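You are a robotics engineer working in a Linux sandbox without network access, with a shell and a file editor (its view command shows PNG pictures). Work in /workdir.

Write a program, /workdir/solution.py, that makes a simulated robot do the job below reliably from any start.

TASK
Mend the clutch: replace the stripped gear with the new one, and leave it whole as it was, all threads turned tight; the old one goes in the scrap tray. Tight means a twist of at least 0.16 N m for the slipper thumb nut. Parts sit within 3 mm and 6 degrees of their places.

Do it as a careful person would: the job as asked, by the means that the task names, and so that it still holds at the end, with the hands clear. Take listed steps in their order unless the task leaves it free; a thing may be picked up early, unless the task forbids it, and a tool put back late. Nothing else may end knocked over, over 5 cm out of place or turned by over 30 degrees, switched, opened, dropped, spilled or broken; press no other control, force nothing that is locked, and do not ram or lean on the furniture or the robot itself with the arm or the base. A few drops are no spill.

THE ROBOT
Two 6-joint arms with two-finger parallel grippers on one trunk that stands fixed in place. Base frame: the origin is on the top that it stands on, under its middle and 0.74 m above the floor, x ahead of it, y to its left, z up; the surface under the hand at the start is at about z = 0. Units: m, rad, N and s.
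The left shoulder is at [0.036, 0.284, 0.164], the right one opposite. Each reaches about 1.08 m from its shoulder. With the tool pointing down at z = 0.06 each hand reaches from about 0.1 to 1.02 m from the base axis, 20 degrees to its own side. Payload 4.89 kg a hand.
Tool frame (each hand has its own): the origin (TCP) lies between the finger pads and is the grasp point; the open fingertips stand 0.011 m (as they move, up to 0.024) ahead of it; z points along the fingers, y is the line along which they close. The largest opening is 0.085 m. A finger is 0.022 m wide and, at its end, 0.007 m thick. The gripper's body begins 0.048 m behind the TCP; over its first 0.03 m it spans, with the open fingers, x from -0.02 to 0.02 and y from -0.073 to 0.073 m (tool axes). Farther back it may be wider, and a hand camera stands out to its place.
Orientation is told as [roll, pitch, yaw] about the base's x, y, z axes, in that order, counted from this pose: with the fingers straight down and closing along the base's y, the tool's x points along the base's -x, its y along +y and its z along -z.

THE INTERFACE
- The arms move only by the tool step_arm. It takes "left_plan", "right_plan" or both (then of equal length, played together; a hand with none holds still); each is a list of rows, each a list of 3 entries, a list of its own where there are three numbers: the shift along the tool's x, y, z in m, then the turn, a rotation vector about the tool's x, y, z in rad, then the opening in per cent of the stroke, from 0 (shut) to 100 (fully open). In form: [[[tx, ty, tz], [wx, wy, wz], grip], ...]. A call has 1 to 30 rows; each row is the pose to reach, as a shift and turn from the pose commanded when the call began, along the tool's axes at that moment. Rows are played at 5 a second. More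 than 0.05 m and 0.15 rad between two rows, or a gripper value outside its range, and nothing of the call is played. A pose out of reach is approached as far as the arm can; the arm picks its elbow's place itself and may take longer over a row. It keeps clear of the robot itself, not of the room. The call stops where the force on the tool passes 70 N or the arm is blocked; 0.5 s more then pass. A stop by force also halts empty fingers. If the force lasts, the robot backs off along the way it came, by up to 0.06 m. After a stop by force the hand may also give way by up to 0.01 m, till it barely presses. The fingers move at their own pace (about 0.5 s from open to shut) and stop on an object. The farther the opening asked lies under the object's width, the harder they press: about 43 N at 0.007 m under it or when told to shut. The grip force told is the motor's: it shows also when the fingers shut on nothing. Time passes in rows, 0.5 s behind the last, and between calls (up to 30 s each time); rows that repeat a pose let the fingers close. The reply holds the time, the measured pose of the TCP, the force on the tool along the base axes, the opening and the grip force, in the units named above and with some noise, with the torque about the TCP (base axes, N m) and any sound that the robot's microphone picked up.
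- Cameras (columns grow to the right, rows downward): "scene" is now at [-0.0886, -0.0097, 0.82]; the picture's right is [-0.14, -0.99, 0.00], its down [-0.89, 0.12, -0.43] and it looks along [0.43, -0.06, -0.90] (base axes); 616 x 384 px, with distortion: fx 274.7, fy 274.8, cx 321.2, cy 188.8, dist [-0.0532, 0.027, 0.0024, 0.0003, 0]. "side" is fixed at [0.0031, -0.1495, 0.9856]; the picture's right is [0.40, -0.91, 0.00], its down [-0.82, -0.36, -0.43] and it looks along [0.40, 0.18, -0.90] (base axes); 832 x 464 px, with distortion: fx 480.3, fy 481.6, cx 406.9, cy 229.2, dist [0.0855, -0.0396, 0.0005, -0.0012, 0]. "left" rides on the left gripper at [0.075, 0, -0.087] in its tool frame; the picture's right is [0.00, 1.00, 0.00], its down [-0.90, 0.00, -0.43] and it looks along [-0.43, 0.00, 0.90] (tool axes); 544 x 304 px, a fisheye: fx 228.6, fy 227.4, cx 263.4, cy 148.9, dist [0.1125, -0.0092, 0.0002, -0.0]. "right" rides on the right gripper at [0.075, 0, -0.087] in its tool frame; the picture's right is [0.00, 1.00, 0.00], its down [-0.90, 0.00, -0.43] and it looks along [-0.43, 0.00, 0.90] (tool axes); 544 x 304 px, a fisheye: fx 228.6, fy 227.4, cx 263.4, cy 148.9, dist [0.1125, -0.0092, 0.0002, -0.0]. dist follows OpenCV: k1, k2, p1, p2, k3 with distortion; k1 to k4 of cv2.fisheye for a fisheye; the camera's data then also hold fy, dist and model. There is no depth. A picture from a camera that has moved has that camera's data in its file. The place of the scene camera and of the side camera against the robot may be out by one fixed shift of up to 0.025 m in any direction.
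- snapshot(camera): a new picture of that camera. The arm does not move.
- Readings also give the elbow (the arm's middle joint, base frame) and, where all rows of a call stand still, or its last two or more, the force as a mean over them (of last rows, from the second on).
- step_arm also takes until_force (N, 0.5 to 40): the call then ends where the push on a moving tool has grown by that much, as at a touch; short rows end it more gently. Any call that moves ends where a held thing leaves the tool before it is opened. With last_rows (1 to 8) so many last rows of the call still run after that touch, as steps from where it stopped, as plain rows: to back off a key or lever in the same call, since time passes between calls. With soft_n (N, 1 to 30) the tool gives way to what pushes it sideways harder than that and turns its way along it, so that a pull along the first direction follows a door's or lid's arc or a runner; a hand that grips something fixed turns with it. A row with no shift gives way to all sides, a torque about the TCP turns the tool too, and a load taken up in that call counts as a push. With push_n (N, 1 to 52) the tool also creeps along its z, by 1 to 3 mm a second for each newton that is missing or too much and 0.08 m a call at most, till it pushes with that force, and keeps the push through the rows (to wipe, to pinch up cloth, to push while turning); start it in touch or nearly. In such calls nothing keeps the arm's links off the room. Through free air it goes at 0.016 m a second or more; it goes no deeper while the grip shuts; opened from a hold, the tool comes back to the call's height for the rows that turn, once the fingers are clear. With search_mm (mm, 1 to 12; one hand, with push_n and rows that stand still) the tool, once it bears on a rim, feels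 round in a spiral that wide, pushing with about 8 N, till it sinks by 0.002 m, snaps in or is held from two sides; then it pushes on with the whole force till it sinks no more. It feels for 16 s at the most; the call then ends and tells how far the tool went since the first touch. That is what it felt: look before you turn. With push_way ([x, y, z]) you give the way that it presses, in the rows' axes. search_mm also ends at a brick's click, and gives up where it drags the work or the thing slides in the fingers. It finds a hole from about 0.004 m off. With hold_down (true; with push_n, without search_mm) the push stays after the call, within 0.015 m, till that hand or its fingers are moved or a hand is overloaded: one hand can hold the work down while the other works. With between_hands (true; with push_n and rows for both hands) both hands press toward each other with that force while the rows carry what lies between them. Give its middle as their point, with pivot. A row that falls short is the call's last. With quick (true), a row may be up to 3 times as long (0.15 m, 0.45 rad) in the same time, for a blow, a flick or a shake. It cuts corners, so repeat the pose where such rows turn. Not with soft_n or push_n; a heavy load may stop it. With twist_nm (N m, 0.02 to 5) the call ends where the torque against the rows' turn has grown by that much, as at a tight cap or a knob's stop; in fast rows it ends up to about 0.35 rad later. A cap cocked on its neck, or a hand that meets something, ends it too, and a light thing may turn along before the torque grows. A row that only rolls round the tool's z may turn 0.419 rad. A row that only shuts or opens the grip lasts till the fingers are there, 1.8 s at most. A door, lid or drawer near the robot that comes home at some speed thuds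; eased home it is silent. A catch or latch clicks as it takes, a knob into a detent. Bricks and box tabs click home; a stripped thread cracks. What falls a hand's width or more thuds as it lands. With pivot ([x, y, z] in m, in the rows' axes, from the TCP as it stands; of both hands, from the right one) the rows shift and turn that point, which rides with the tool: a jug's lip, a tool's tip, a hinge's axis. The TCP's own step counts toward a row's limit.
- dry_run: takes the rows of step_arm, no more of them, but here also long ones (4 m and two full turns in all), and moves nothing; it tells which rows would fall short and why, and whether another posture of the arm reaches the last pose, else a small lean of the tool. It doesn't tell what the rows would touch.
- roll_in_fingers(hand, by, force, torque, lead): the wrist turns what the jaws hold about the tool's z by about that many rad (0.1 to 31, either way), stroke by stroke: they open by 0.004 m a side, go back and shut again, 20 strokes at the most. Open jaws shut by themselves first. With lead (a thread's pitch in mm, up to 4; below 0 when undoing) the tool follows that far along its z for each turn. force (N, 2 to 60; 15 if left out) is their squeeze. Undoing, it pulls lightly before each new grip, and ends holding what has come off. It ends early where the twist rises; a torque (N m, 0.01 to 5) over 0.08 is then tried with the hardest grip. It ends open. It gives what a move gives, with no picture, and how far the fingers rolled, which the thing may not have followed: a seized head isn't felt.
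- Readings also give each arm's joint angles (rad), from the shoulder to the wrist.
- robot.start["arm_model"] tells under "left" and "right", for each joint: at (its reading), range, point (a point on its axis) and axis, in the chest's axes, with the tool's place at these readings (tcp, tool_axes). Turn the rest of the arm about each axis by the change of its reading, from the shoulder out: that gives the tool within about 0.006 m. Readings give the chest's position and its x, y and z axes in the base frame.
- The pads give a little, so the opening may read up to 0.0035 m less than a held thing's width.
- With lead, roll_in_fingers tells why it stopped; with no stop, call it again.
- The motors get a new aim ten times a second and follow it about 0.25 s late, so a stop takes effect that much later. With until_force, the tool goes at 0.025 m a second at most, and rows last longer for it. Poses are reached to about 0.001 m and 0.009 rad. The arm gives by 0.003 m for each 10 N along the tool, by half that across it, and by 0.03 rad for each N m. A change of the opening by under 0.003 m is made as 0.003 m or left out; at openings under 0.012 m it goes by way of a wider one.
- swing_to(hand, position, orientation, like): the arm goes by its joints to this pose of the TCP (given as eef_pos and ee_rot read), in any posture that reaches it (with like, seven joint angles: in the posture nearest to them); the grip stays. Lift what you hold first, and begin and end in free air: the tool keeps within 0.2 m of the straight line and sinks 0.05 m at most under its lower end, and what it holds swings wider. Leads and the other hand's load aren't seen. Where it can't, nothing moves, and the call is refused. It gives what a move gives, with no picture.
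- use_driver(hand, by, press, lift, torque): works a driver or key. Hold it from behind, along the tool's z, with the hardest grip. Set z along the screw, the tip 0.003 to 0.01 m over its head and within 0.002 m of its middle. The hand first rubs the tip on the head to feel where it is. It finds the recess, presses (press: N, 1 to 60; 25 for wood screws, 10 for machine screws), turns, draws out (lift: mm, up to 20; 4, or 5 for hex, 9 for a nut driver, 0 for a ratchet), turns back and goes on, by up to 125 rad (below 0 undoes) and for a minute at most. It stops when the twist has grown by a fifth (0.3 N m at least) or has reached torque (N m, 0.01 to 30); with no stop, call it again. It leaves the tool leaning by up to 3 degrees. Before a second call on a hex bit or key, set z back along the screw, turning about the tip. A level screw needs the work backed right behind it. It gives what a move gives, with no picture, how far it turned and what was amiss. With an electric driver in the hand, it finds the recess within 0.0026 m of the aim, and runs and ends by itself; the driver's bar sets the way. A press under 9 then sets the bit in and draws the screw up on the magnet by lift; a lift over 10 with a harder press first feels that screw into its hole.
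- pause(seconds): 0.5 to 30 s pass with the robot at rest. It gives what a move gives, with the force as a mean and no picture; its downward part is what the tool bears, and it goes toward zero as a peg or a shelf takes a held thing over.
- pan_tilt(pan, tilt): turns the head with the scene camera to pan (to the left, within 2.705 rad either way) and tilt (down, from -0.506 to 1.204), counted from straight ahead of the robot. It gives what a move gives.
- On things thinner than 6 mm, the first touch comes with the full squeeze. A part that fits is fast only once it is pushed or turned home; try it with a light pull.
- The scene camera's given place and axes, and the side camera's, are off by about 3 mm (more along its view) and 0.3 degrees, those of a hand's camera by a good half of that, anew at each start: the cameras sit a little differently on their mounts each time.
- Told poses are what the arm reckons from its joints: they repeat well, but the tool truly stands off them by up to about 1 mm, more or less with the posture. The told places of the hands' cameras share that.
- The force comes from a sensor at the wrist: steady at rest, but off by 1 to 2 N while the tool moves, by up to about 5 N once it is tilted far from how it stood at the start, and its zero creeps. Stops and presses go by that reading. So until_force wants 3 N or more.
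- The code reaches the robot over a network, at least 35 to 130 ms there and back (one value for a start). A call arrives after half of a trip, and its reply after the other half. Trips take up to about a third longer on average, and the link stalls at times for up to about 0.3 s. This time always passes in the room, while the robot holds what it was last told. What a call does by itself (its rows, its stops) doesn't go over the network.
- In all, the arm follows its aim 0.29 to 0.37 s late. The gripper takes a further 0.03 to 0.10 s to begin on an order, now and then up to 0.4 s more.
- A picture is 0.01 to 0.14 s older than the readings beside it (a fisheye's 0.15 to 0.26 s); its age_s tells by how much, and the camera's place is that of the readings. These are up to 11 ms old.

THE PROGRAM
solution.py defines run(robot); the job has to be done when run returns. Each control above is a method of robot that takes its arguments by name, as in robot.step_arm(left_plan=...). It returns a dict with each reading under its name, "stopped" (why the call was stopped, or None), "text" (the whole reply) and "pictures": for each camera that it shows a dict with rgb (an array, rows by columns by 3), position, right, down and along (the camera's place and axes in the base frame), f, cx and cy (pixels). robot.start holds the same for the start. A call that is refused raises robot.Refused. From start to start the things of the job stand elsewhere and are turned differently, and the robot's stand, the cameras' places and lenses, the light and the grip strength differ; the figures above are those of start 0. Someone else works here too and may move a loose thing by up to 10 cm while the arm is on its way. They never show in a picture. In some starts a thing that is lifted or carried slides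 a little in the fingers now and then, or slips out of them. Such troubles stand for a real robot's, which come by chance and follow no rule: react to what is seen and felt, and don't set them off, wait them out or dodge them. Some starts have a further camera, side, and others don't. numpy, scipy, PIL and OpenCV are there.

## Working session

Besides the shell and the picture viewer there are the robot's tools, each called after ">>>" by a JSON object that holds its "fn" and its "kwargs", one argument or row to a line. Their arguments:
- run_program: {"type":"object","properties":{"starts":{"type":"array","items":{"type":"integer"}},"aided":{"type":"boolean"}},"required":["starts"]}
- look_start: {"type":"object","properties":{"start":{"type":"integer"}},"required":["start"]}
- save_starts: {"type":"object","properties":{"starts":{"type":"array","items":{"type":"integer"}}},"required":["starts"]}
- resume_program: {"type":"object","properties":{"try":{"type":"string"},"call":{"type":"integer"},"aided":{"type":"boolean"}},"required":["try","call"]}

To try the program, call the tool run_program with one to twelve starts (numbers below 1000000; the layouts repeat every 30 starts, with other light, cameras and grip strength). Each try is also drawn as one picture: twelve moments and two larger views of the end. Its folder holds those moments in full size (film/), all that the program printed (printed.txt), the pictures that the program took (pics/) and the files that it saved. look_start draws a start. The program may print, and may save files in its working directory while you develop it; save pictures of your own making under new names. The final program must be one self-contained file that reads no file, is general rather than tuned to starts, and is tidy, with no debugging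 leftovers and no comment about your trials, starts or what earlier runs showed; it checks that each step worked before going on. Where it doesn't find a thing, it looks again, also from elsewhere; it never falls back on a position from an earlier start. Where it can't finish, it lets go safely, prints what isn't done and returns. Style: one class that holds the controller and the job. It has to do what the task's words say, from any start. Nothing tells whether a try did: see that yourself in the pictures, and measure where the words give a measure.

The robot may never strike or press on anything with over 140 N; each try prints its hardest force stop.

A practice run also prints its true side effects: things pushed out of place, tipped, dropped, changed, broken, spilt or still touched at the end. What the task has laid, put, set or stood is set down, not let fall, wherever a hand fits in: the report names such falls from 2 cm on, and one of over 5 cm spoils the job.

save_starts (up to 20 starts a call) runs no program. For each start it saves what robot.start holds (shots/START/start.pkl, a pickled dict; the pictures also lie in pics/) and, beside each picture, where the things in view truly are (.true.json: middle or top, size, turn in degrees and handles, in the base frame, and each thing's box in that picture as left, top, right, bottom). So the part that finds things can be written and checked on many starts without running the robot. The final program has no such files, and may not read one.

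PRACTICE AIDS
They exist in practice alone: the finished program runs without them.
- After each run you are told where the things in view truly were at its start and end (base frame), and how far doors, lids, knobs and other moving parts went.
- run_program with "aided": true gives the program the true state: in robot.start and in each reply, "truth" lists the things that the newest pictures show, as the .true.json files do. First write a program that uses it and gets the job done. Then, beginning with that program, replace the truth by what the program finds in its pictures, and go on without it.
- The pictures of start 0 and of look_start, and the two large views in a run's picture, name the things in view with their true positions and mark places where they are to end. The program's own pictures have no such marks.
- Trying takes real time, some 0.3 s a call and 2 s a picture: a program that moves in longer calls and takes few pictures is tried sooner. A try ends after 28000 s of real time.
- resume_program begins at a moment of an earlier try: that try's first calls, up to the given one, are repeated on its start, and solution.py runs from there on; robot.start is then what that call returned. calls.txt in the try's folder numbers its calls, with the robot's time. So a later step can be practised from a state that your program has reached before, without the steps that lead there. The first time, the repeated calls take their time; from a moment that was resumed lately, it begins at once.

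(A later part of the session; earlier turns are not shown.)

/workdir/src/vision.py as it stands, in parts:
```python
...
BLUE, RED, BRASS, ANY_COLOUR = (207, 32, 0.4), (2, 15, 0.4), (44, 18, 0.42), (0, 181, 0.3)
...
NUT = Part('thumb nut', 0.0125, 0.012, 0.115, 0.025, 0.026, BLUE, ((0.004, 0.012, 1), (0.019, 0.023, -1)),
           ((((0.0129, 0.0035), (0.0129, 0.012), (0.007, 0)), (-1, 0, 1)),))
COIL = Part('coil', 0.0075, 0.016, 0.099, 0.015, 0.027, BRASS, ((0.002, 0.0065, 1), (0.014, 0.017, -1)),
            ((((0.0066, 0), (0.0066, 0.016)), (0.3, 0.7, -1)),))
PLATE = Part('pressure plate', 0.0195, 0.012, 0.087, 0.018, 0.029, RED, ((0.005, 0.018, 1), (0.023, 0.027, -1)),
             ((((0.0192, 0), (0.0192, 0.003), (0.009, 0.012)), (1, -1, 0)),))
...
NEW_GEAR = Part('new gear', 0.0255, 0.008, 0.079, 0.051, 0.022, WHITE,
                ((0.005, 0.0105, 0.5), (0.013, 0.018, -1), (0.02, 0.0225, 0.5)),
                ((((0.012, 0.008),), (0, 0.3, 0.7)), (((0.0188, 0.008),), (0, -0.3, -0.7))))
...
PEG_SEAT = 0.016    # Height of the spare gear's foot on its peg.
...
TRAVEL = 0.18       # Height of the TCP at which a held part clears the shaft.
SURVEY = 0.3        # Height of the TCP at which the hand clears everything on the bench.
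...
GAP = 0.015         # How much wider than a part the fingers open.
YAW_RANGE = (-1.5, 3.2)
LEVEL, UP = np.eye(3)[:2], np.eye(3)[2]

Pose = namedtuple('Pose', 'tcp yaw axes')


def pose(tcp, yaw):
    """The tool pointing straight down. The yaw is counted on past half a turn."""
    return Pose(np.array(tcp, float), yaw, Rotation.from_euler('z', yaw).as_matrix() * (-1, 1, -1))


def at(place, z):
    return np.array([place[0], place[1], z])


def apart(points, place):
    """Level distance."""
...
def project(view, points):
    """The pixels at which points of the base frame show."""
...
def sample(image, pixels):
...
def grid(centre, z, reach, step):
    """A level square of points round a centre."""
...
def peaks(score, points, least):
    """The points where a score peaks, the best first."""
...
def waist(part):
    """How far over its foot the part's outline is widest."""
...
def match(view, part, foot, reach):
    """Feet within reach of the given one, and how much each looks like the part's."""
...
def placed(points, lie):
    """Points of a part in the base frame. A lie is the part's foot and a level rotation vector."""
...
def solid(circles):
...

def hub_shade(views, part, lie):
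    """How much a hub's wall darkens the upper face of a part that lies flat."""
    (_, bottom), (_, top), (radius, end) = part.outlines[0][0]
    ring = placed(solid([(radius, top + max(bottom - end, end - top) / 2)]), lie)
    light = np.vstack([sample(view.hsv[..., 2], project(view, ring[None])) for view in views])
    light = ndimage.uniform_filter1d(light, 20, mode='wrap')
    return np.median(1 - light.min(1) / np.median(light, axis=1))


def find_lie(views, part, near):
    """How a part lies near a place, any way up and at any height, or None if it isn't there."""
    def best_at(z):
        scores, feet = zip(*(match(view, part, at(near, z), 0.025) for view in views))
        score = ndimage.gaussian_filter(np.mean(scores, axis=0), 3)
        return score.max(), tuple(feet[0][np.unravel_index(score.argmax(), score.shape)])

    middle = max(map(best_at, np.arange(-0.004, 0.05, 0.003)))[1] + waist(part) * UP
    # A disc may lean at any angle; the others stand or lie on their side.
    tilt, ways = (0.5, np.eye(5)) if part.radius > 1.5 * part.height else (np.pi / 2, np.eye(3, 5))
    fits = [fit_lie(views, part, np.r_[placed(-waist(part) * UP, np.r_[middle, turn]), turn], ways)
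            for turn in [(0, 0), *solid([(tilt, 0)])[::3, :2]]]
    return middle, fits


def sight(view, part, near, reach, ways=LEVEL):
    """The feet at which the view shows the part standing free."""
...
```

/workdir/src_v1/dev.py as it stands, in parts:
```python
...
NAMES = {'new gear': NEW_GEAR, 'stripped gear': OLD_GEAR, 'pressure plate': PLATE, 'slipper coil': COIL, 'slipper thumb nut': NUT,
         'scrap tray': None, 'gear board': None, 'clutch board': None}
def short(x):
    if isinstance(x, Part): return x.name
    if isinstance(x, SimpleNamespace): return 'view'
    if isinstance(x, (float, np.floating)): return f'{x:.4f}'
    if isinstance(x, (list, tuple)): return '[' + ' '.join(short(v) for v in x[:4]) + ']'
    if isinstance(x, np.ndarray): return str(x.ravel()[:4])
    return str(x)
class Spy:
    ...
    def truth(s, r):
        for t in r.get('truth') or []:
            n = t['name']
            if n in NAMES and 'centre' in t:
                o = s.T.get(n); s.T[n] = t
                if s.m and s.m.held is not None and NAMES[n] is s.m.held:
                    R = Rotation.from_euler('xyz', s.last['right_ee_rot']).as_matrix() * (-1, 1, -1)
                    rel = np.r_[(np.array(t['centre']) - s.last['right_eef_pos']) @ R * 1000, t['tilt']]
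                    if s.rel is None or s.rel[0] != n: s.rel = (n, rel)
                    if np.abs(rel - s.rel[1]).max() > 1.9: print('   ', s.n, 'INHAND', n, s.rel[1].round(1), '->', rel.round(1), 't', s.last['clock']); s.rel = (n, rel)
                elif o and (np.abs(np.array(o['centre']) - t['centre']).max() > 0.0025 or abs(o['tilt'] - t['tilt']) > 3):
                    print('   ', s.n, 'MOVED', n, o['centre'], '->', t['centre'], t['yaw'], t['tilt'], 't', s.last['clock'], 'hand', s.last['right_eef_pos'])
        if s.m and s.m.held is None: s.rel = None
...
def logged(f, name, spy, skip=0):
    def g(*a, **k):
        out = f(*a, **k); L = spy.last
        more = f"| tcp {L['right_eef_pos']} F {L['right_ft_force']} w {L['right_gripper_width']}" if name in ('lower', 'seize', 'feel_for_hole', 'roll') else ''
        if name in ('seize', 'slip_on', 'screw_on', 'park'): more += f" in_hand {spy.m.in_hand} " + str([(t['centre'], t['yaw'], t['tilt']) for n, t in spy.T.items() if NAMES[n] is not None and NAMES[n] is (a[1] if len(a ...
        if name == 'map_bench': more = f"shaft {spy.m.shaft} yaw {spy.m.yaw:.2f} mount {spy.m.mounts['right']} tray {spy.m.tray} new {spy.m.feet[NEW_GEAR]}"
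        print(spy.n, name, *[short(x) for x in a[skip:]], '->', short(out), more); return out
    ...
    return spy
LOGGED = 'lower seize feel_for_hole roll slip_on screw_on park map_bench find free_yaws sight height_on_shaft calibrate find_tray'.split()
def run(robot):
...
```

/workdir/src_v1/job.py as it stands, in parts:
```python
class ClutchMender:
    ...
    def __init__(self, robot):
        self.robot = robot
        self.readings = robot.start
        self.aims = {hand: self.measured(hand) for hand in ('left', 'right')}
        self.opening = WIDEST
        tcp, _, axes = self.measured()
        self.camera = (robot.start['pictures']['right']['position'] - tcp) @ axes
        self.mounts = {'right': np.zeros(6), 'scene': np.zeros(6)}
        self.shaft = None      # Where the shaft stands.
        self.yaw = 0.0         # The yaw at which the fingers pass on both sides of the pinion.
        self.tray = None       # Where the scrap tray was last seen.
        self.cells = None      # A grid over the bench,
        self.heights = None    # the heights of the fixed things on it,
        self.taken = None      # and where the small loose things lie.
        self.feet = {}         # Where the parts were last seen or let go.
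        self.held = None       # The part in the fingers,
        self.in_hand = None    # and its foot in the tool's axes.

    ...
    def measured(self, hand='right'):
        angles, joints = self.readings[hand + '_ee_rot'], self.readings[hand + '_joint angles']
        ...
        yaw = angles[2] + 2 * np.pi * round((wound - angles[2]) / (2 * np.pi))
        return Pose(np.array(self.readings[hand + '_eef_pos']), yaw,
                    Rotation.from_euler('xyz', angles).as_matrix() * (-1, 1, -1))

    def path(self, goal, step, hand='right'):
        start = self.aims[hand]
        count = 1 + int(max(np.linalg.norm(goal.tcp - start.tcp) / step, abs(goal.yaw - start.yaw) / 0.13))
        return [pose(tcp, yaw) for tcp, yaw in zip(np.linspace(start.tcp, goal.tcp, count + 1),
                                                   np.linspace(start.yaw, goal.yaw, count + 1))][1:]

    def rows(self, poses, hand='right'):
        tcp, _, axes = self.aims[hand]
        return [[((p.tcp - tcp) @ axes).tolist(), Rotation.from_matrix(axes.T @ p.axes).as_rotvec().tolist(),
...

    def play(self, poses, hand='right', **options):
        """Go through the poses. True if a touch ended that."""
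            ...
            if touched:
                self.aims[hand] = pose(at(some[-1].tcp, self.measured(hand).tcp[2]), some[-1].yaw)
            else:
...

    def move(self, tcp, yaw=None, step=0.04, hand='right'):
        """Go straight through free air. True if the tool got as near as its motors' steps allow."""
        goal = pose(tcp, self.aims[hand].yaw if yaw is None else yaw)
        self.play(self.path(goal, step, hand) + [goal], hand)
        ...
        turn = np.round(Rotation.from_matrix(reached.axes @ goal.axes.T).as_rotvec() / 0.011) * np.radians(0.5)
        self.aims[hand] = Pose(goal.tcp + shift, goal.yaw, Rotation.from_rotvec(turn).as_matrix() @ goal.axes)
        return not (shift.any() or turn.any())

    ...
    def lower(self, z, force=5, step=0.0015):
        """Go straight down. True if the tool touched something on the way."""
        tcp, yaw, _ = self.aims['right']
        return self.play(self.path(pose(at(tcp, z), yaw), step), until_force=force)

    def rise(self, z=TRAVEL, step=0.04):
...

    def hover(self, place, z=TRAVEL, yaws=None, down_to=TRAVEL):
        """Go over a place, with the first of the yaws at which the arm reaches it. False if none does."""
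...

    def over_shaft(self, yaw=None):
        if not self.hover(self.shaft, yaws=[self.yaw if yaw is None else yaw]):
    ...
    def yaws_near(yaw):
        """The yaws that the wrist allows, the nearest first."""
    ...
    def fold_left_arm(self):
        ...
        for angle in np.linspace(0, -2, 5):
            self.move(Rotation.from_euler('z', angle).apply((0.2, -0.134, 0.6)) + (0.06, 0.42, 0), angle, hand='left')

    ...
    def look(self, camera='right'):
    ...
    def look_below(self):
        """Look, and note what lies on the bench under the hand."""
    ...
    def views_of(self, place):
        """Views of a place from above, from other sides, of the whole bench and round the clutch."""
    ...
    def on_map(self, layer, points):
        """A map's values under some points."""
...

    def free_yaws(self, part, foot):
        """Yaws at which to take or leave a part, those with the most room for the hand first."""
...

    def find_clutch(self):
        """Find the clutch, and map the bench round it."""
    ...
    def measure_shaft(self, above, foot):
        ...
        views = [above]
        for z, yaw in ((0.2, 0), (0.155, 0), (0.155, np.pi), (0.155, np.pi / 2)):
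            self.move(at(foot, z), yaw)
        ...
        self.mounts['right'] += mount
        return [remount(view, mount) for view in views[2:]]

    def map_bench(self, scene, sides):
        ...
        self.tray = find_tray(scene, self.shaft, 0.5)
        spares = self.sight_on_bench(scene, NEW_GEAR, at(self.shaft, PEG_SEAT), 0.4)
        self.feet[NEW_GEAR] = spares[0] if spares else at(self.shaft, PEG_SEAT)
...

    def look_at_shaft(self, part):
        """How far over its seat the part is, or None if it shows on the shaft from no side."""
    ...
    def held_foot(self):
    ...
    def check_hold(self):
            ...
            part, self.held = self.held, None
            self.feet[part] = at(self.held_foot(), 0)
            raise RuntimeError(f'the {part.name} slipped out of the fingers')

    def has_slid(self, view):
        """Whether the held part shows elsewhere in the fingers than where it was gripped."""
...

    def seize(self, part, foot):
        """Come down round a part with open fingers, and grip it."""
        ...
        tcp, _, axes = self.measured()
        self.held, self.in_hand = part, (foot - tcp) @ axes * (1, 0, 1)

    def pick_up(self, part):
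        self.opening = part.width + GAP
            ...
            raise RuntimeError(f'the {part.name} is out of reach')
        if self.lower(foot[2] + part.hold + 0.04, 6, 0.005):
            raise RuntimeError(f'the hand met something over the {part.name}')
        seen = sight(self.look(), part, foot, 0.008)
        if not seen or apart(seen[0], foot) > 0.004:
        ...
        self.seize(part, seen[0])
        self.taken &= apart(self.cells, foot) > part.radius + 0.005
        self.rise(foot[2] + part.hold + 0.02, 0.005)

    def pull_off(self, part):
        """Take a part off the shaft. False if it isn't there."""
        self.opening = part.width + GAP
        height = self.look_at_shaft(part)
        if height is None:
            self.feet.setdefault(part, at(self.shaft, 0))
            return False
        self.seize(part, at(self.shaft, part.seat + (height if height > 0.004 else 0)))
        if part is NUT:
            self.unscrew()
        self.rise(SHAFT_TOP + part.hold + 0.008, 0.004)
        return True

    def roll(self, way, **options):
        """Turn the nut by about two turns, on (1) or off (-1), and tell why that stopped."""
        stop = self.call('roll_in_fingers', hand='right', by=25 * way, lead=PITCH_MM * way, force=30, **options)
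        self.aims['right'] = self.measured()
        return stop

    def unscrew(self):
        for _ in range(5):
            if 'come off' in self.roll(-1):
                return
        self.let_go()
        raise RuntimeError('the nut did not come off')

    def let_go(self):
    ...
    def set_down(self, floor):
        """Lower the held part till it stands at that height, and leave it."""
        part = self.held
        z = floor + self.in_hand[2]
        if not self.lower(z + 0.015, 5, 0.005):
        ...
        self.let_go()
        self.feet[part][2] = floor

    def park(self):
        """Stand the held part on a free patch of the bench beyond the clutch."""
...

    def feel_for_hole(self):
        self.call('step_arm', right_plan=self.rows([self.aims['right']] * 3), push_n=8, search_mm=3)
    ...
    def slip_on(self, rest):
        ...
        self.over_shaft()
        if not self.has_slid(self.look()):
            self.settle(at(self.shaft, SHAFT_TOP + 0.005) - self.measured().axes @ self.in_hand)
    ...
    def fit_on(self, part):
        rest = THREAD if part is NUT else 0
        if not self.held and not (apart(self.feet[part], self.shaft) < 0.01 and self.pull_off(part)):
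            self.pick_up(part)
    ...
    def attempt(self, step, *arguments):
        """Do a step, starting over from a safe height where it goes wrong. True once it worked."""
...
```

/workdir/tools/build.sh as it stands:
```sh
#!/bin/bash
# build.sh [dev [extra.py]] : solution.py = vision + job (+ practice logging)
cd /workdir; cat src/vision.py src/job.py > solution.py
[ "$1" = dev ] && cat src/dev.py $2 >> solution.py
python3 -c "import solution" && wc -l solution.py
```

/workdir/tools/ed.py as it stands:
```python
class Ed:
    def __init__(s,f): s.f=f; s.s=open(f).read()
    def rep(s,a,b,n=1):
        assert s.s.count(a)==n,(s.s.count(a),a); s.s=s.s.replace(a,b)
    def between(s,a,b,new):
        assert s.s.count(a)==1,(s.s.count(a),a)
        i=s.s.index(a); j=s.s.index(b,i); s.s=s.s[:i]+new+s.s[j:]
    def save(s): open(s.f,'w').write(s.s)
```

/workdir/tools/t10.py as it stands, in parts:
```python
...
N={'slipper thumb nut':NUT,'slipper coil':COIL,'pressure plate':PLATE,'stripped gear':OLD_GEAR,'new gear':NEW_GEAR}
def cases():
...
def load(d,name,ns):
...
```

```bash
cd /workdir && python3 - <<'EOF'
import sys; sys.path.insert(0,'tools')
from ed import Ed
e=Ed('src/vision.py')
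e.between("def hub_shade(","def find_lie(",'''def hub_shade(view, part, lie):
    """How unevenly the upper face of a part is lit on the camera's side, as it is by a hub's wall."""
    face = part.outlines[0][0][1][1]
    rings = np.array([placed(solid([(r, face)]), lie) for r in np.linspace(0.0055, 0.0105, 6)])
    near_side = np.argsort(apart(rings[0], view.eye))[:30]
    light = sample(view.rgb, project(view, rings[:, near_side])).mean((1, 2))
    return np.ptp(light) / light.mean()


''')
e.rep("""    return middle, fits
""","""    lie, share = max(fits, key=lambda found: found[1])
    if part in (NUT, PLATE) and np.linalg.norm(lie[3:]) < 0.7:
        hub_up = np.mean([hub_shade(view, part, lie) for view in views]) > 0.07
        if hub_up == (part is NUT):
            lie = np.r_[placed(waist(part) * UP, lie) + waist(part) * UP, np.pi, 0]
    return lie if share > 0.55 else None
""")
e.rep("(0.007, 0))","(0.008, 0))")
e.between("YAW_RANGE =","def at(",'''YAW_RANGE = (-1.5, 3.2)
LEAN_RANGE = (-0.7, 1.13)  # Beyond these the hand camera or the wrist meets the bench.
FINGERTIP = 0.024   # How far the fingers reach ahead of the TCP.
LEVEL, UP = np.eye(3)[:2], np.eye(3)[2]

Pose = namedtuple('Pose', 'tcp yaw lean axes')


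def pose(tcp, yaw, lean=0):
    """The tool pointing down, leaned so that its camera rises. The yaw is counted on past half a turn."""
    return Pose(np.array(tcp, float), yaw, lean, Rotation.from_euler('yz', (lean, yaw)).as_matrix() * (-1, 1, -1))


''')
e.save()

e=Ed('src/job.py')
e.rep("self.aims = {hand: self.measured(hand) for hand in ('left', 'right')}\n","self.aims = {hand: self.measured(hand) for hand in ('left', 'right')}\n        self.arm_base = ARMBASE\n")
e.rep("tcp, _, axes = self.measured()","tcp, *_, axes = self.measured()",4)
e.rep("tcp, _, axes = self.aims[hand]","tcp, *_, axes = self.aims[hand]")
e.rep("""        self.feet = {}         # Where the parts were last seen or let go.
""","""        self.feet = {}         # Where the parts were last seen or let go,
        self.fallen = set()    # and which of them may not be upright.
""")
e.rep("""'_eef_pos']), yaw,
""","""'_eef_pos']), yaw, round(angles[1], 1),
""")
e.between("    def path(","    def rows(",'''    def path(self, goal, step, hand='right'):
        start = self.aims[hand]
        count = 1 + int(max(np.linalg.norm(goal.tcp - start.tcp) / step,
                            np.hypot(goal.yaw - start.yaw, goal.lean - start.lean) / 0.13))
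        return list(map(pose, *(np.linspace(a, b, count + 1)[1:] for a, b in zip(start[:3], goal[:3]))))

''')
e.rep("pose(at(some[-1].tcp, self.measured(hand).tcp[2]), some[-1].yaw)","some[-1]._replace(tcp=at(some[-1].tcp, self.measured(hand).tcp[2]))")
e.rep("def move(self, tcp, yaw=None, step=0.04, hand='right'):","def move(self, tcp, *angles, step=0.04, hand='right'):")
e.rep("goal = pose(tcp, self.aims[hand].yaw if yaw is None else yaw)","goal = pose(tcp, *angles or self.aims[hand][1:3])")
e.rep("Pose(goal.tcp + shift, goal.yaw, Rotation.from_rotvec(turn).as_matrix() @ goal.axes)","goal._replace(tcp=goal.tcp + shift, axes=Rotation.from_rotvec(turn).as_matrix() @ goal.axes)")
e.rep("""        tcp, yaw, _ = self.aims['right']
        return self.play(self.path(pose(at(tcp, z), yaw), step), until_force=force)""","""        tcp, yaw, lean, _ = self.aims['right']
        return self.play(self.path(pose(at(tcp, z), yaw, lean), step), until_force=force)""")
e.between("    def hover(","    def over_shaft(",'''    def hover(self, place, z=TRAVEL, yaws=None, down_to=TRAVEL, lean=0):
        """Go over a place, with the first of the yaws at which the arm reaches it. False if none does."""
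        self.rise(z)
        level = np.clip(self.aims['right'].tcp[2], z, max(z, SURVEY))
        for yaw in self.yaws_near(self.yaw) if yaws is None else yaws:
            way = self.path(pose(at(place, level), yaw), 0.04)[::-2][::-1]
            way += [pose(at(place, height), yaw, lean) for height in (z, down_to)]
            if 'fall short' not in self.robot.dry_run(right_plan=self.rows(way))['text']:
                self.move(at(place, level), yaw)
                if level > z + 0.002:
                    self.move(at(place, z))
                return True
        return False

''')
e.between("    def free_yaws(","    def find_clutch(",'''    def free_yaws(self, part, foot, yaws=None, lean=0):
        """Yaws at which to take or leave a part, those with the most room for the hand first."""
        others = self.taken & (apart(self.cells, foot) > part.radius + 0.005)
        heights = np.maximum(self.heights, 0.015 * others)
        half = (part.width + GAP) / 2
        yaws = np.array(self.yaws_near(self.yaw) if yaws is None else yaws)
        axes = np.array([pose(foot, yaw, lean).axes.T for yaw in yaws])
        gaps = []
        # Fingers, links, body, camera and wrist: their extent along x, along y and back from the fingertips.
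        for back, front, side, low, high in (
                (-0.011, 0.011, half + 0.009, 0.001, 0.035), (-0.014, 0.014, half + 0.03, 0.035, 0.06),
                (-0.02, 0.02, 0.07, 0.06, 0.1), (0, 0.1, 0.03, 0.08, 0.13), (-0.045, 0.045, 0.05, 0.13, 0.33)):
            points = foot + np.mgrid[back:front:9j, -side:side:15j, -high:-low:9j].reshape(3, -1).T @ axes
            room = self.room(heights > max(points[..., 2].min(), 0))
            gaps.append(np.minimum(self.on_map(room, points).min(1), 0.012 + high * abs(lean) / 4))
        order = np.argsort(0.0002 * np.arange(len(yaws)) - np.sum(gaps, axis=0))
        # A leaning hand has to point back toward the arm's base, or the wrist would hang below it.
        inward = axes[:, 2, :2] @ (self.arm_base - foot[:2]) > 0.1 * abs(lean)
        return [yaws[i] for i in order if abs(lean) < 0.5 or inward[i] and np.min(gaps, axis=0)[i] > 0.01]

''')
e.between("        spares = self.sight_on_bench","    def look_at_shaft(",'''        spares = self.in_the_open(scene, sight(scene, NEW_GEAR, at(self.shaft, PEG_SEAT), 0.4))
        self.feet[NEW_GEAR.name] = spares[0] if spares else at(self.shaft, PEG_SEAT)

    def in_the_open(self, view, feet):
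        """Those feet that show on the bench, and not on the clutch or printed on a leaflet."""
        rays = [np.linspace(foot + 0.02 * UP, view.eye, 200) for foot in feet]
        return [foot for foot, ray in zip(feet, rays) if np.all(self.on_map(self.heights, ray) < ray[:, 2])]

    def search(self, part):
        """How a part lies that has fallen or was moved."""
        last, tried = self.feet[part.name], []
        for view in self.views_of(last):
            for guess in self.in_the_open(view, peaks(*match(view, part, last, view.eye[2] / 2), 0.5))[:3]:
                if all(apart(guess, other) > 0.015 for other in tried):
                    tried.append(guess)
                    sides = [self.look_below() for yaw in (0, np.pi / 2, np.pi) if self.hover(guess, yaws=[yaw])]
                    lie = find_lie(sides, part, guess) if len(sides) > 1 else None
                    if lie is not None:
                        return lie
        raise RuntimeError(f'the {part.name} is nowhere to be seen')

    def find(self, part):
        """Find a loose part, stand it up if need be, and end over it."""
        for _ in range(7):
            last = self.feet[part.name]
            if part.name not in self.fallen and self.hover(last, yaws=self.yaws_near(self.aims['right'].yaw)):
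                for foot in sight(self.look_below(), part, last, 0.015):
                    self.feet[part.name] = foot
                    return foot
            lie = self.search(part)
            if np.linalg.norm(lie[3:]) < 0.14:
                self.fallen.discard(part.name)
                self.feet[part.name] = at(lie, next(z for z in (0, last[2], lie[2]) if abs(z - lie[2]) < 0.0025))
            else:
                self.stand_up(part, lie)
        raise RuntimeError(f'the {part.name} will not stand upright')

''')
e.rep("""            self.feet[part] = at(self.held_foot(), 0)
            raise""","""            self.feet[part.name] = at(self.held_foot(), 0)
            self.fallen.add(part.name)
            raise""")
e.rep("self.feet.setdefault(part, ","self.feet.setdefault(part.name, ")
e.rep("self.feet[part] = at(self.held_foot(), 0)","self.feet[part.name] = at(self.held_foot(), 0)")
e.rep("self.feet[part][2] = floor","self.feet[part.name][2] = floor")
e.rep("apart(self.feet[part], self.shaft)","apart(self.feet[part.name], self.shaft)")
e.rep("""        self.taken &= apart(self.cells, foot) > part.radius + 0.005
        self.rise(foot[2] + part.hold + 0.02, 0.005)
""",'''        self.rise(foot[2] + part.hold + 0.02, 0.005)

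    def stand_up(self, part, lie):
        """Take a part that leans or lies by its rim, and turn it toward upright on a free patch."""
        middle = placed(waist(part) * UP, lie)
        tilt, toward = np.linalg.norm(lie[3:]), np.arctan2(lie[3], -lie[4])
        yaws = [yaw for yaw in self.yaws_near(toward) if abs(np.sin(tilt) * np.sin(yaw - toward)) < 0.15]
        below = at(middle, max(middle[2] - 0.008, 0))
        self.opening = 2 * part.radius + GAP
        for lean in (LEAN_RANGE[0], 0) if tilt > 3 else (0,):
            corner = np.array([0.011 if lean else 0, 0, FINGERTIP + 0.001])
            rim = part._replace(width=2 * part.radius, hold=-pose(below, 0, lean).axes[2] @ corner)
            if self.hover(below, yaws=self.free_yaws(rim, below, yaws, lean), down_to=rim.hold, lean=lean):
                break
        else:
            raise RuntimeError(f'the {part.name} is out of reach')
        hand = pose(below, self.aims['right'].yaw, lean)
        self.move(at(below, TRAVEL), hand.yaw, lean)
        self.come_down(below[2] + rim.hold + 0.02)
        self.seize(rim, at(below - hand.axes @ corner, below[2]))
        self.fallen.add(part.name)
        turn = tilt if tilt > 3 else tilt * np.cos(hand.yaw - toward)
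        end = pose(below, 0, np.clip(lean + turn, *LEAN_RANGE))
        left = lean + turn - end.lean
        depth = part.radius * abs(np.sin(left)) + waist(part) * abs(np.cos(left))
        self.in_hand = (middle - self.measured().tcp) @ hand.axes - depth * end.axes[2]
        self.park(end.lean)
''')
e.rep("""        if self.lower(foot[2] + part.hold + 0.04, 6, 0.005):
            raise RuntimeError(f'the hand met something over the {part.name}')
""","""        self.come_down(foot[2] + part.hold + 0.04)
""")
e.rep("""    def seize(self""","""    def come_down(self, z):
        if self.lower(z, 6, 0.005):
            raise RuntimeError('the hand met something on its way down')

    def seize(self""")
e.rep("""(foot - tcp) @ axes * (1, 0, 1)
""","""(foot - tcp) @ axes * (1, 0, 1)
        self.taken &= apart(self.cells, foot) > part.radius + 0.005
""")
e.rep("z = floor + self.in_hand[2]","z = floor - self.aims['right'].axes[2] @ self.in_hand")
e.between("    def park(","    def feel_for_hole(",'''    def park(self, lean=0):
        """Stand the held part on a free patch of the bench beyond the clutch."""
        part = self.held
        for _ in range(4):
            room = self.room(self.taken | (self.heights > 0))[::8, ::8]
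            spots = self.cells[::8, ::8]
            score = np.minimum(room, 0.045) - 0.06 * apart(spots, self.shaft)
            free = (room > part.radius + 0.012) & (spots[..., 0] > self.shaft[0])
            spot = next((spot for spot in spots[free][np.argsort(-score[free])[:100]] if self.hover(
                spot, yaws=self.free_yaws(part, spot, lean=lean)[:3], down_to=0.02, lean=lean)), None)
            if spot is None:
                break
            self.look_below()
            if not self.taken[apart(self.cells, spot) < part.radius + 0.01].any():
                self.move(at(spot, TRAVEL), self.aims['right'].yaw, lean)
                self.set_down(0)
                return
        raise RuntimeError(f'there is no free place for the {part.name}')

''')
e.save()
e=Ed('src/dev.py')
e.rep("spy.m.feet[NEW_GEAR]","spy.m.feet[NEW_GEAR.name]")
e.rep("NAMES[n] is s.m.held","NAMES[n] and NAMES[n].name == s.m.held.name")
e.rep("find free_yaws sight","find find_lie stand_up set_down sight")
e.rep("('lower', 'seize', 'feel_for_hole', 'roll') else ''","('lower', 'seize', 'feel_for_hole', 'roll') else ''\n        if name == 'lower' and abs(L['right_ee_rot'][1]) > .1: more += f\" rot {L['right_ee_rot']} j {L['right_joint angles']}\"")
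e.rep("x.ravel()[:4]","x.ravel()[:5]")
e.save()
import pickle,numpy as np
s=pickle.load(open('shots/0/start.pkl','rb')); print(s['arm_model']['right']); print(s['chest position'])
EOF
```

```text
{'at': [0.08779, -0.08081, 0.0, 1.65091, 1.57027, 1.57045, 0.08796], 'range': [[-2.96706, 2.96706], [-1.65806, 1.95477], [0.0, 0.0], [0.03491, 2.86234], [-1.15192, 4.76475], [-2.96706, 2.96706], [-3.05433, 3.05433]], 'point': [[0.06, -0.42, 0.0], [0.0479, -0.2825, 0.0], [0.0479, -0.2825, 0.0], [0.0252, -0.416, 0.4236], [0.4157, -0.3817, 0.4239], [0.4045, -0.2551, 0.4239], [0.5042, -0.2463, 0.3239]], 'axis': [[0.0, 0.0, 1.0], [-0.0877, 0.9961, 0.0], [0.0, 0.0, 0.0], [-0.0877, 0.9961, 0.0], [0.0877, -0.9961, 0.0], [-0.9961, -0.0877, -0.0001], [0.0001, 0.0003, -1.0]], 'slides': [False, False, False, False, False, False, False], 'tcp': [0.5042, -0.2463, 0.1819], 'tool_axes': [[-1.0, 0.0001, -0.0001], [0.0001, 1.0, 0.0003], [0.0001, 0.0003, -1.0]]}
[-0.0001, 0.0, 0.1639]
```

```bash
cd /workdir && python3 - <<'EOF'
import sys; sys.path.insert(0,'tools')
from ed import Ed
e=Ed('src/job.py')
e.rep("self.arm_base = ARMBASE","self.bases = {hand: at(robot.start['arm_model'][hand]['point'][0], 0) for hand in self.aims}")
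e.rep("axes[:, 2, :2] @ (self.arm_base - foot[:2])","axes[:, 2] @ at(self.bases['right'] - foot, 0)")
e.rep("""            self.move(Rotation.from_euler('z', angle).apply((0.2, -0.134, 0.6)) + (0.06, 0.42, 0), angle, hand='left')""",
"""            tucked = Rotation.from_euler('z', angle).apply((0.2, -0.134, 0.6))
            self.move(self.bases['left'] + tucked, angle, hand='left')""")
e.rep("((0.2, 0), (0.155, 0), (0.155, np.pi), (0.155, np.pi / 2))","((0.155, 0), (0.155, np.pi / 2), (0.155, np.pi), (SURVEY, np.pi))")
e.rep("for view in views[2:]]","for view in views[1:4]]")
e.rep("""        self.taken &= apart(self.cells, foot) > part.radius + 0.005
""","""        self.taken &= apart(self.cells, foot) > part.radius + 0.005
        self.fallen.discard(part.name)
""")
e.rep("if not self.has_slid(self.look()):","if part.name not in self.fallen and not self.has_slid(self.look()):")
e.save()
EOF
cat > tools/e9.py <<'EOF'

import glob
plain_run = run
def run(robot):
    s0 = pickle.load(open('/workdir/shots/0/start.pkl', 'rb'))
    robot.start.setdefault('arm_model', s0['arm_model']); robot.start.setdefault('pictures', {})['right'] = s0['pictures']['right']
    plain_run(robot)
def experiment(m):
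    vars(m).update(pickle.load(open(f'/workdir/runs/019_start{START}/state.bin', 'rb')))
    m.fallen = set(m.feet)
    for part in PARTS: print('RESULT', part.name, m.attempt(m.find, part))
EOF
cat > tools/res.sh <<'EOF'
#!/bin/bash
cd /workdir; (cat tools/e9.py; echo "START = $1; PARTS = ($2,)") > /tmp/e.py; tools/build.sh dev /tmp/e.py
EOF
chmod +x tools/res.sh; tools/res.sh 126 "NUT, COIL"; tail -70 runs/019_start126/calls.txt | head -10 | cut -c1-100
```

```text
938 solution.py
110 347.7 s step_arm
111 352.3 s pause
112 353.4 s pause
113 353.5 s snapshot
114 355.4 s step_arm
115 357.9 s step_arm
116 359.0 s pause
117 359.1 s snapshot
118 359.2 s dry_run
119 362.3 s step_arm
```

>>> {"fn": "resume_program", "kwargs": {
  "try": "019_start126",
  "call": 116,
  "aided": true
}}

```text
start 126: the program ran to its end; ended at 1293 s after 642 calls; force stops 0; side effects: sj end front is still touched; sl worn was dropped, not set down; picture: runs/020_start126/film.png
truly, at the start (base frame, m): new gear middle [0.095, 0.137, 0.02], turned -76.0 degrees; pressure plate middle [0.24, 0.0, 0.093], turned -90.0 degrees; slipper coil middle [0.24, 0.0, 0.107], turned -90.0 degrees; slipper thumb nut middle [0.24, 0.0, 0.121], turned -90.0 degrees; stripped gear middle [0.24, 0.0, 0.083], turned -90.0 degrees; scrap tray top [0.332, -0.17, 0.004], turned -90.0 degrees; leaflet middle [0.529, -0.059, 0.133], turned -91.0 degrees; rod end middle [0.323, 0.305, 0.027], turned -90.0 degrees; short green coil middle [0.323, 0.359, 0.042], turned -90.0 degrees; leaflet middle [0.519, 0.51, 0.133], turned -90.0 degrees; buggy wheel middle [0.6, -0.32, 0.013], turned 90.0 degrees; peg board middle [0.285, 0.332, 0.01], turned -90.0 degrees; spring cup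 middle [0.251, 0.305, 0.019], turned -90.0 degrees; buggy wheel middle [0.615, -0.4, 0.013], turned 115.0 degrees; buggy wheel middle [0.53, -0.43, 0.013], turned 165.0 degrees; scrap tray middle [0.332, -0.17, 0.012], turned -90.0 degrees
truly, at the end (base frame, m): new gear middle [0.157, 0.059, 0.004], turned 31.0 degrees; pressure plate middle [0.307, -0.015, 0.006], turned -133.0 degrees; slipper coil middle [0.338, 0.293, 0.015], turned 86.0 degrees; slipper thumb nut middle [0.338, 0.081, 0.006], turned 88.0 degrees; stripped gear middle [0.33, -0.171, 0.008], turned -135.0 degrees; scrap tray top [0.332, -0.17, 0.004], turned -90.0 degrees; rod end middle [0.323, 0.305, 0.027], turned -90.0 degrees; short green coil middle [0.323, 0.359, 0.042], turned -90.0 degrees; peg board middle [0.285, 0.332, 0.01], turned -90.0 degrees; spring cup middle [0.251, 0.305, 0.019], turned -90.0 degrees; preload collar middle [0.251, 0.359, 0.013], turned -90.0 degrees; gear board middle [0.137, 0.148, 0.011], turned -76.0 degrees; leaflet middle [0.519, 0.51, 0.133], turned -90.0 degrees; leaflet middle [0.529, -0.059, 0.133], turned -91.0 degrees; peg board middle [0.285, 0.688, 0.01], turned -90.0 degrees; long orange coil middle [0.323, 0.715, 0.05], turned -90.0 degrees
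Trouble: there is no free place for the coil. Trouble: the coil is nowhere to be seen. Trouble: the hand met something on its way down. Trouble: the hand met something on its way down. Trouble: the hand met something on its way down. Trouble: the hand met something on its way down.
```

```bash
cd /workdir && grep -v "dry_run" runs/020_start126/log.txt | cut -c1-250 | head -60; grep -c dry_run runs/020_start126/log.txt; grep dry_run runs/020_start126/log.txt | sed -n '1p;20p'
```

```text
17 find_lie [view view view] thumb nut [0.3253 0.0587 0.    ] -> [ 0.3273  0.0477  0.011  -1.5365 -0.3266] 
22 lower 0.0480 6 0.0050 -> False | tcp [0.3259, 0.0551, 0.0484] F [0.2, -0.2, 0.0] w 0.0404
24 lower 0.0280 -> False | tcp [0.326, 0.0551, 0.0275] F [-0.5, 0.3, 0.1] w 0.0404
25 seize thumb nut [0.3257 0.0552 0.003 ] -> None | tcp [0.326, 0.0551, 0.0275] F [-0.4, 0.3, -0.2] w 0.0256 in_hand [-0.0002  0.      0.0245] []
    31 INHAND slipper thumb nut [ 1.6 -0.1 15.  90. ] -> [ 1.9  0.4 15.4 50. ] t 408.2
32 lower 0.0420 5 0.0050 -> False | tcp [0.3365, 0.0798, 0.0419] F [1.7, -0.5, -0.5] w 0.0256 rot [0.004, -0.7, -1.274] j [1.033, 0.67, 0.0, 1.501, 1.658, 2.07, 2.44]
33 lower 0.0210 3 -> True | tcp [0.3364, 0.0798, 0.0263] F [2.1, -0.1, 0.0] w 0.0256 rot [0.004, -0.7, -1.274] j [1.033, 0.691, 0.0, 1.51, 1.689, 2.07, 2.44]
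    34 MOVED slipper thumb nut [0.339, 0.073, 0.014] -> [0.338, 0.081, 0.006] 88.0 0 t 419.0 hand [0.3364, 0.0798, 0.0262]
36 set_down 0 -> None 
36 park -0.7000 -> None  in_hand [0.0092 0.0003 0.0276] []
36 stand_up thumb nut [ 0.3273  0.0477  0.011  -1.5365 -0.3266] -> None 
52 find_lie [view view view] thumb nut [0.3379 0.0816 0.    ] -> [0.3383 0.081  0.     0.     0.    ] 
56 sight view thumb nut [0.3383 0.081  0.    ] 0.0150 -> [[0.3383 0.0809 0.    ]] 
56 find thumb nut -> [0.3383 0.0809 0.    ] 
RESULT thumb nut True
72 find_lie [view view view] coil [ 0.222  -0.1228  0.    ] -> None 
84 find_lie [view view view] coil [ 0.353  -0.0098  0.    ] -> [ 0.3448 -0.0078  0.0052  0.1642  1.5622] 
88 lower 0.0450 6 0.0050 -> False | tcp [0.3523, -0.0083, 0.0451] F [0.2, -0.4, -0.2] w 0.03
90 lower 0.0250 -> False | tcp [0.3525, -0.0082, 0.0249] F [0.1, 0.2, -0.3] w 0.03
91 seize coil [ 0.3528 -0.0086  0.    ] -> None | tcp [0.3525, -0.0082, 0.025] F [-0.2, 0.3, 0.6] w 0.0144 in_hand [0.0003 0.     0.025 ] []
Trouble: there is no free place for the coil.
108 find_lie [view view view] coil [ 0.221  -0.1228  0.    ] -> None 
120 find_lie [view view view] coil [0.33   0.1052 0.    ] -> None 
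132 find_lie [view view view] coil [0.354  0.0982 0.    ] -> None 
    135 INHAND slipper coil [ 0.1  0.6 17.7 90. ] -> [ -0.6   0.1 -18.4  90. ] t 568.8
150 find_lie [view view view] coil [0.194  0.1352 0.    ] -> None 
162 find_lie [view view view] coil [ 0.195  -0.1218  0.    ] -> None 
180 find_lie [view view view] coil [0.216  0.1402 0.    ] -> None 
197 find_lie [view view view] coil [0.231  0.3732 0.    ] -> None 
209 find_lie [view view view] coil [0.337  0.2952 0.    ] -> None 
221 find_lie [view view view] coil [0.233  0.2962 0.    ] -> None 
239 find_lie [view view view] coil [0.202  0.1922 0.    ] -> None 
257 find_lie [view view view] coil [ 0.188  -0.1448  0.    ] -> None 
275 find_lie [view view view] coil [0.346  0.1862 0.    ] -> None 
287 find_lie [view view view] coil [0.332  0.0852 0.    ] -> None 
Trouble: the coil is nowhere to be seen.
303 find_lie [view view view] coil [ 0.221  -0.1228  0.    ] -> None 
321 find_lie [view view view] coil [0.194  0.1352 0.    ] -> None 
333 find_lie [view view view] coil [ 0.195  -0.1228  0.    ] -> None 
351 find_lie [view view view] coil [0.204  0.1932 0.    ] -> None 
368 find_lie [view view view] coil [0.231  0.3732 0.    ] -> None 
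380 find_lie [view view view] coil [0.337  0.2952 0.    ] -> [0.3409 0.2987 0.005  1.5708 0.    ] 
    382 step_arm heard: thud t 909.8
    382 INHAND slipper coil [ -0.6   0.1 -18.4  90. ] -> [ -1.8   3.5 166.1  90. ] t 909.8
    384 INHAND slipper coil [ -1.8   3.5 166.1  90. ] -> [-2.1  2.8 50.3 90. ] t 916.7
384 lower 0.0450 6 0.0050 -> True | tcp [0.3408, 0.2909, 0.0653] F [-0.2, -1.0, 1.1] w 0.03
Trouble: the hand met something on its way down.
    385 INHAND slipper coil [-2.1  2.8 50.3 90. ] -> [ -2.7   2.1 165.2  90. ] t 920.0
    387 INHAND slipper coil [ -2.7   2.1 165.2  90. ] -> [-294.1    7.3  163.7   90. ] t 922.6
    391 INHAND slipper coil [-294.1    7.3  163.7   90. ] -> [-118.3  416.1  164.9   90. ] t 927.2
    395 INHAND slipper coil [-118.3  416.1  164.9   90. ] -> [-417.  -114.9  167.6   90. ] t 932.0
    399 INHAND slipper coil [-417.  -114.9  167.6   90. ] -> [ 113.2 -417.2  165.7   90. ] t 936.8
401 find_lie [view view view] coil [ 0.222  -0.1238  0.    ] -> None 
    402 INHAND slipper coil [ 113.2 -417.2  165.7   90. ] -> [ 113.1 -417.5  285.8   90. ] t 940.6
    404 INHAND slipper coil [ 113.1 -417.5  285.8   90. ] -> [  4.3 293.5 286.9  90. ] t 946.6
    408 INHAND slipper coil [  4.3 293.5 286.9  90. ] -> [-142.2  157.2  285.3   90. ] t 949.9
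    409 INHAND slipper coil [-142.2  157.2  285.3   90. ] -> [-141.6  158.1  164.9   90. ] t 951.6
    413 INHAND slipper coil [-141.6  158.1  164.9   90. ] -> [-157.  -143.8  165.1   90. ] t 956.4
    417 INHAND slipper coil [-157.  -143.8  165.1   90. ] -> [ 143.9 -157.6  164.8   90. ] t 961.2
419 find_lie [view view view] coil [0.195  0.1352 0.    ] -> None 
0
```

View /workdir/runs/020_start126/film.png

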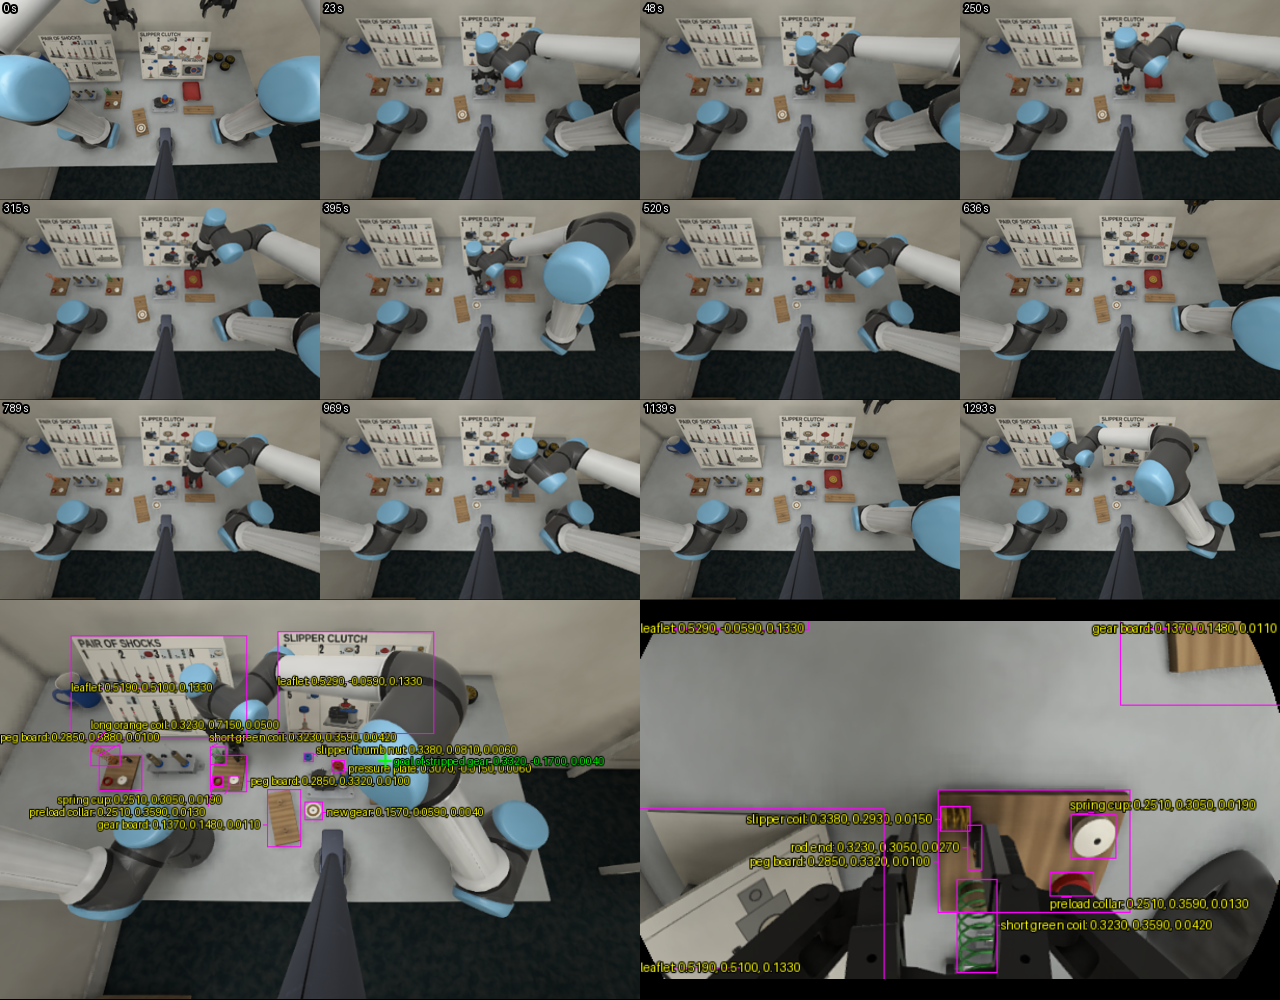

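```bash
cd /workdir && cat > /tmp/t.py <<'EOF'
import sys; sys.path.insert(0,'tools')
from t10 import *
np.set_printoptions(precision=2)
for c in cases():
    P=N[c[1]]
    if P is not COIL: continue
    V,T,D=load(*c); C=np.array(T['centre']); B=np.array(D[-1]['truth']['clutch board']['centre']) if 'clutch board' in D[-1]['truth'] else None
    for v in V[::2]:
        H=cv2.cvtColor(cv2.GaussianBlur(v.rgb,(3,3),.6),cv2.COLOR_RGB2HSV)
        f=lambda p,r: np.percentile(sample(H,project(v,grid(p,p[2],r,.001))).reshape(-1,3),[20,80],axis=0).T
        out=[]
        for col,zones in ((BRASS,COIL.zones),((44,18,.55),COIL.zones),((44,18,.65),COIL.zones),((44,18,.3),COIL.zones)):
            sc,ft=match(v,COIL._replace(colour=col,zones=zones),at(C,0),.2); n=apart(ft,C)<.008; out.append(f'{sc[n].max():.2f}/{sc[apart(ft,C)>.02].max():.2f}')
        a,b=f(C,.005),f(B-(0,0,.003),.012)
        print(c[0][-3:],T['tilt'],'coil',a[0].round(),a[1],a[2],'wood',b[0].round(),b[1],b[2],*out)
EOF
python3 /tmp/t.py
```

```text
120 0 coil [38. 42.] [0.44 0.57] [0.67 1.01] wood [32. 33.] [0.42 0.45] [0.92 1.03] 0.93/0.87 0.75/0.71 0.56/0.54 0.99/0.98
120 0 coil [37. 39.] [0.47 0.64] [0.46 0.83] wood [32. 33.] [0.42 0.45] [0.92 1.03] 0.94/1.01 0.71/0.96 0.42/0.77 1.00/0.99
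122 90 coil [39. 41.] [0.4  0.63] [0.61 0.78] wood [0. 0.] [0. 0.] [0. 0.] 0.78/0.78 0.58/0.47 0.38/0.57 0.92/0.93
122 90 coil [37. 39.] [0.36 0.61] [0.68 0.84] wood [26. 53.] [0.08 0.14] [0.26 0.28] 0.77/0.79 0.48/0.80 0.26/0.73 0.92/0.79
123 90 coil [37. 40.] [0.4  0.66] [0.62 0.84] wood [0. 0.] [0. 0.] [0. 0.] 0.82/0.65 0.64/0.63 0.43/0.66 0.92/0.94
123 90 coil [37. 39.] [0.37 0.54] [0.63 0.9 ] wood [30. 31.] [0.36 0.46] [0.56 1.03] 0.82/0.73 0.50/0.74 0.23/0.66 0.95/0.71
124 90 coil [37. 39.] [0.46 0.6 ] [0.73 0.88] wood [30. 31.] [0.43 0.45] [0.94 1.06] 0.83/0.91 0.66/0.70 0.46/0.69 0.94/0.99
124 90 coil [36. 38.] [0.43 0.61] [0.72 0.91] wood [30. 31.] [0.43 0.45] [0.91 1.07] 0.85/0.91 0.68/0.66 0.48/0.68 0.93/0.94
125 90 coil [38. 40.] [0.43 0.64] [0.63 0.86] wood [0. 0.] [0. 0.] [0. 0.] 0.61/0.71 0.54/0.68 0.49/0.44 0.63/0.72
125 90 coil [35. 38.] [0.53 0.75] [0.52 0.69] wood [ 32. 165.] [0.04 0.08] [0.28 0.59] 0.68/0.93 0.61/0.93 0.47/0.85 0.70/0.88
126 90 coil [35. 39.] [0.44 0.64] [0.69 0.9 ] wood [ 0. 31.] [0.   0.43] [0.   0.98] 0.82/0.70 0.67/0.54 0.50/0.81 0.93/0.72
126 90 coil [37. 41.] [0.44 0.61] [0.59 0.78] wood [31. 32.] [0.43 0.45] [0.92 1.03] 0.80/0.99 0.54/0.97 0.26/0.88 0.91/0.95
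128 180 coil [39. 41.] [0.48 0.62] [0.51 1.02] wood [0. 0.] [0. 0.] [0. 0.] 0.94/0.79 0.85/0.65 0.66/0.44 0.99/0.92
128 180 coil [38. 40.] [0.56 0.7 ] [0.43 0.88] wood [30. 32.] [0.26 0.42] [0.38 1.1 ] 1.00/0.65 0.88/0.70 0.68/0.48 1.01/0.87
139 0 coil [40. 41.] [0.49 0.62] [0.56 0.98] wood [0. 0.] [0. 0.] [0. 0.] 0.96/0.60 0.84/0.58 0.65/0.55 1.00/0.60
139 0 coil [38. 40.] [0.47 0.7 ] [0.38 0.88] wood [31. 32.] [0.42 0.44] [0.95 1.09] 0.97/0.59 0.80/0.55 0.57/0.49 1.01/0.60
```

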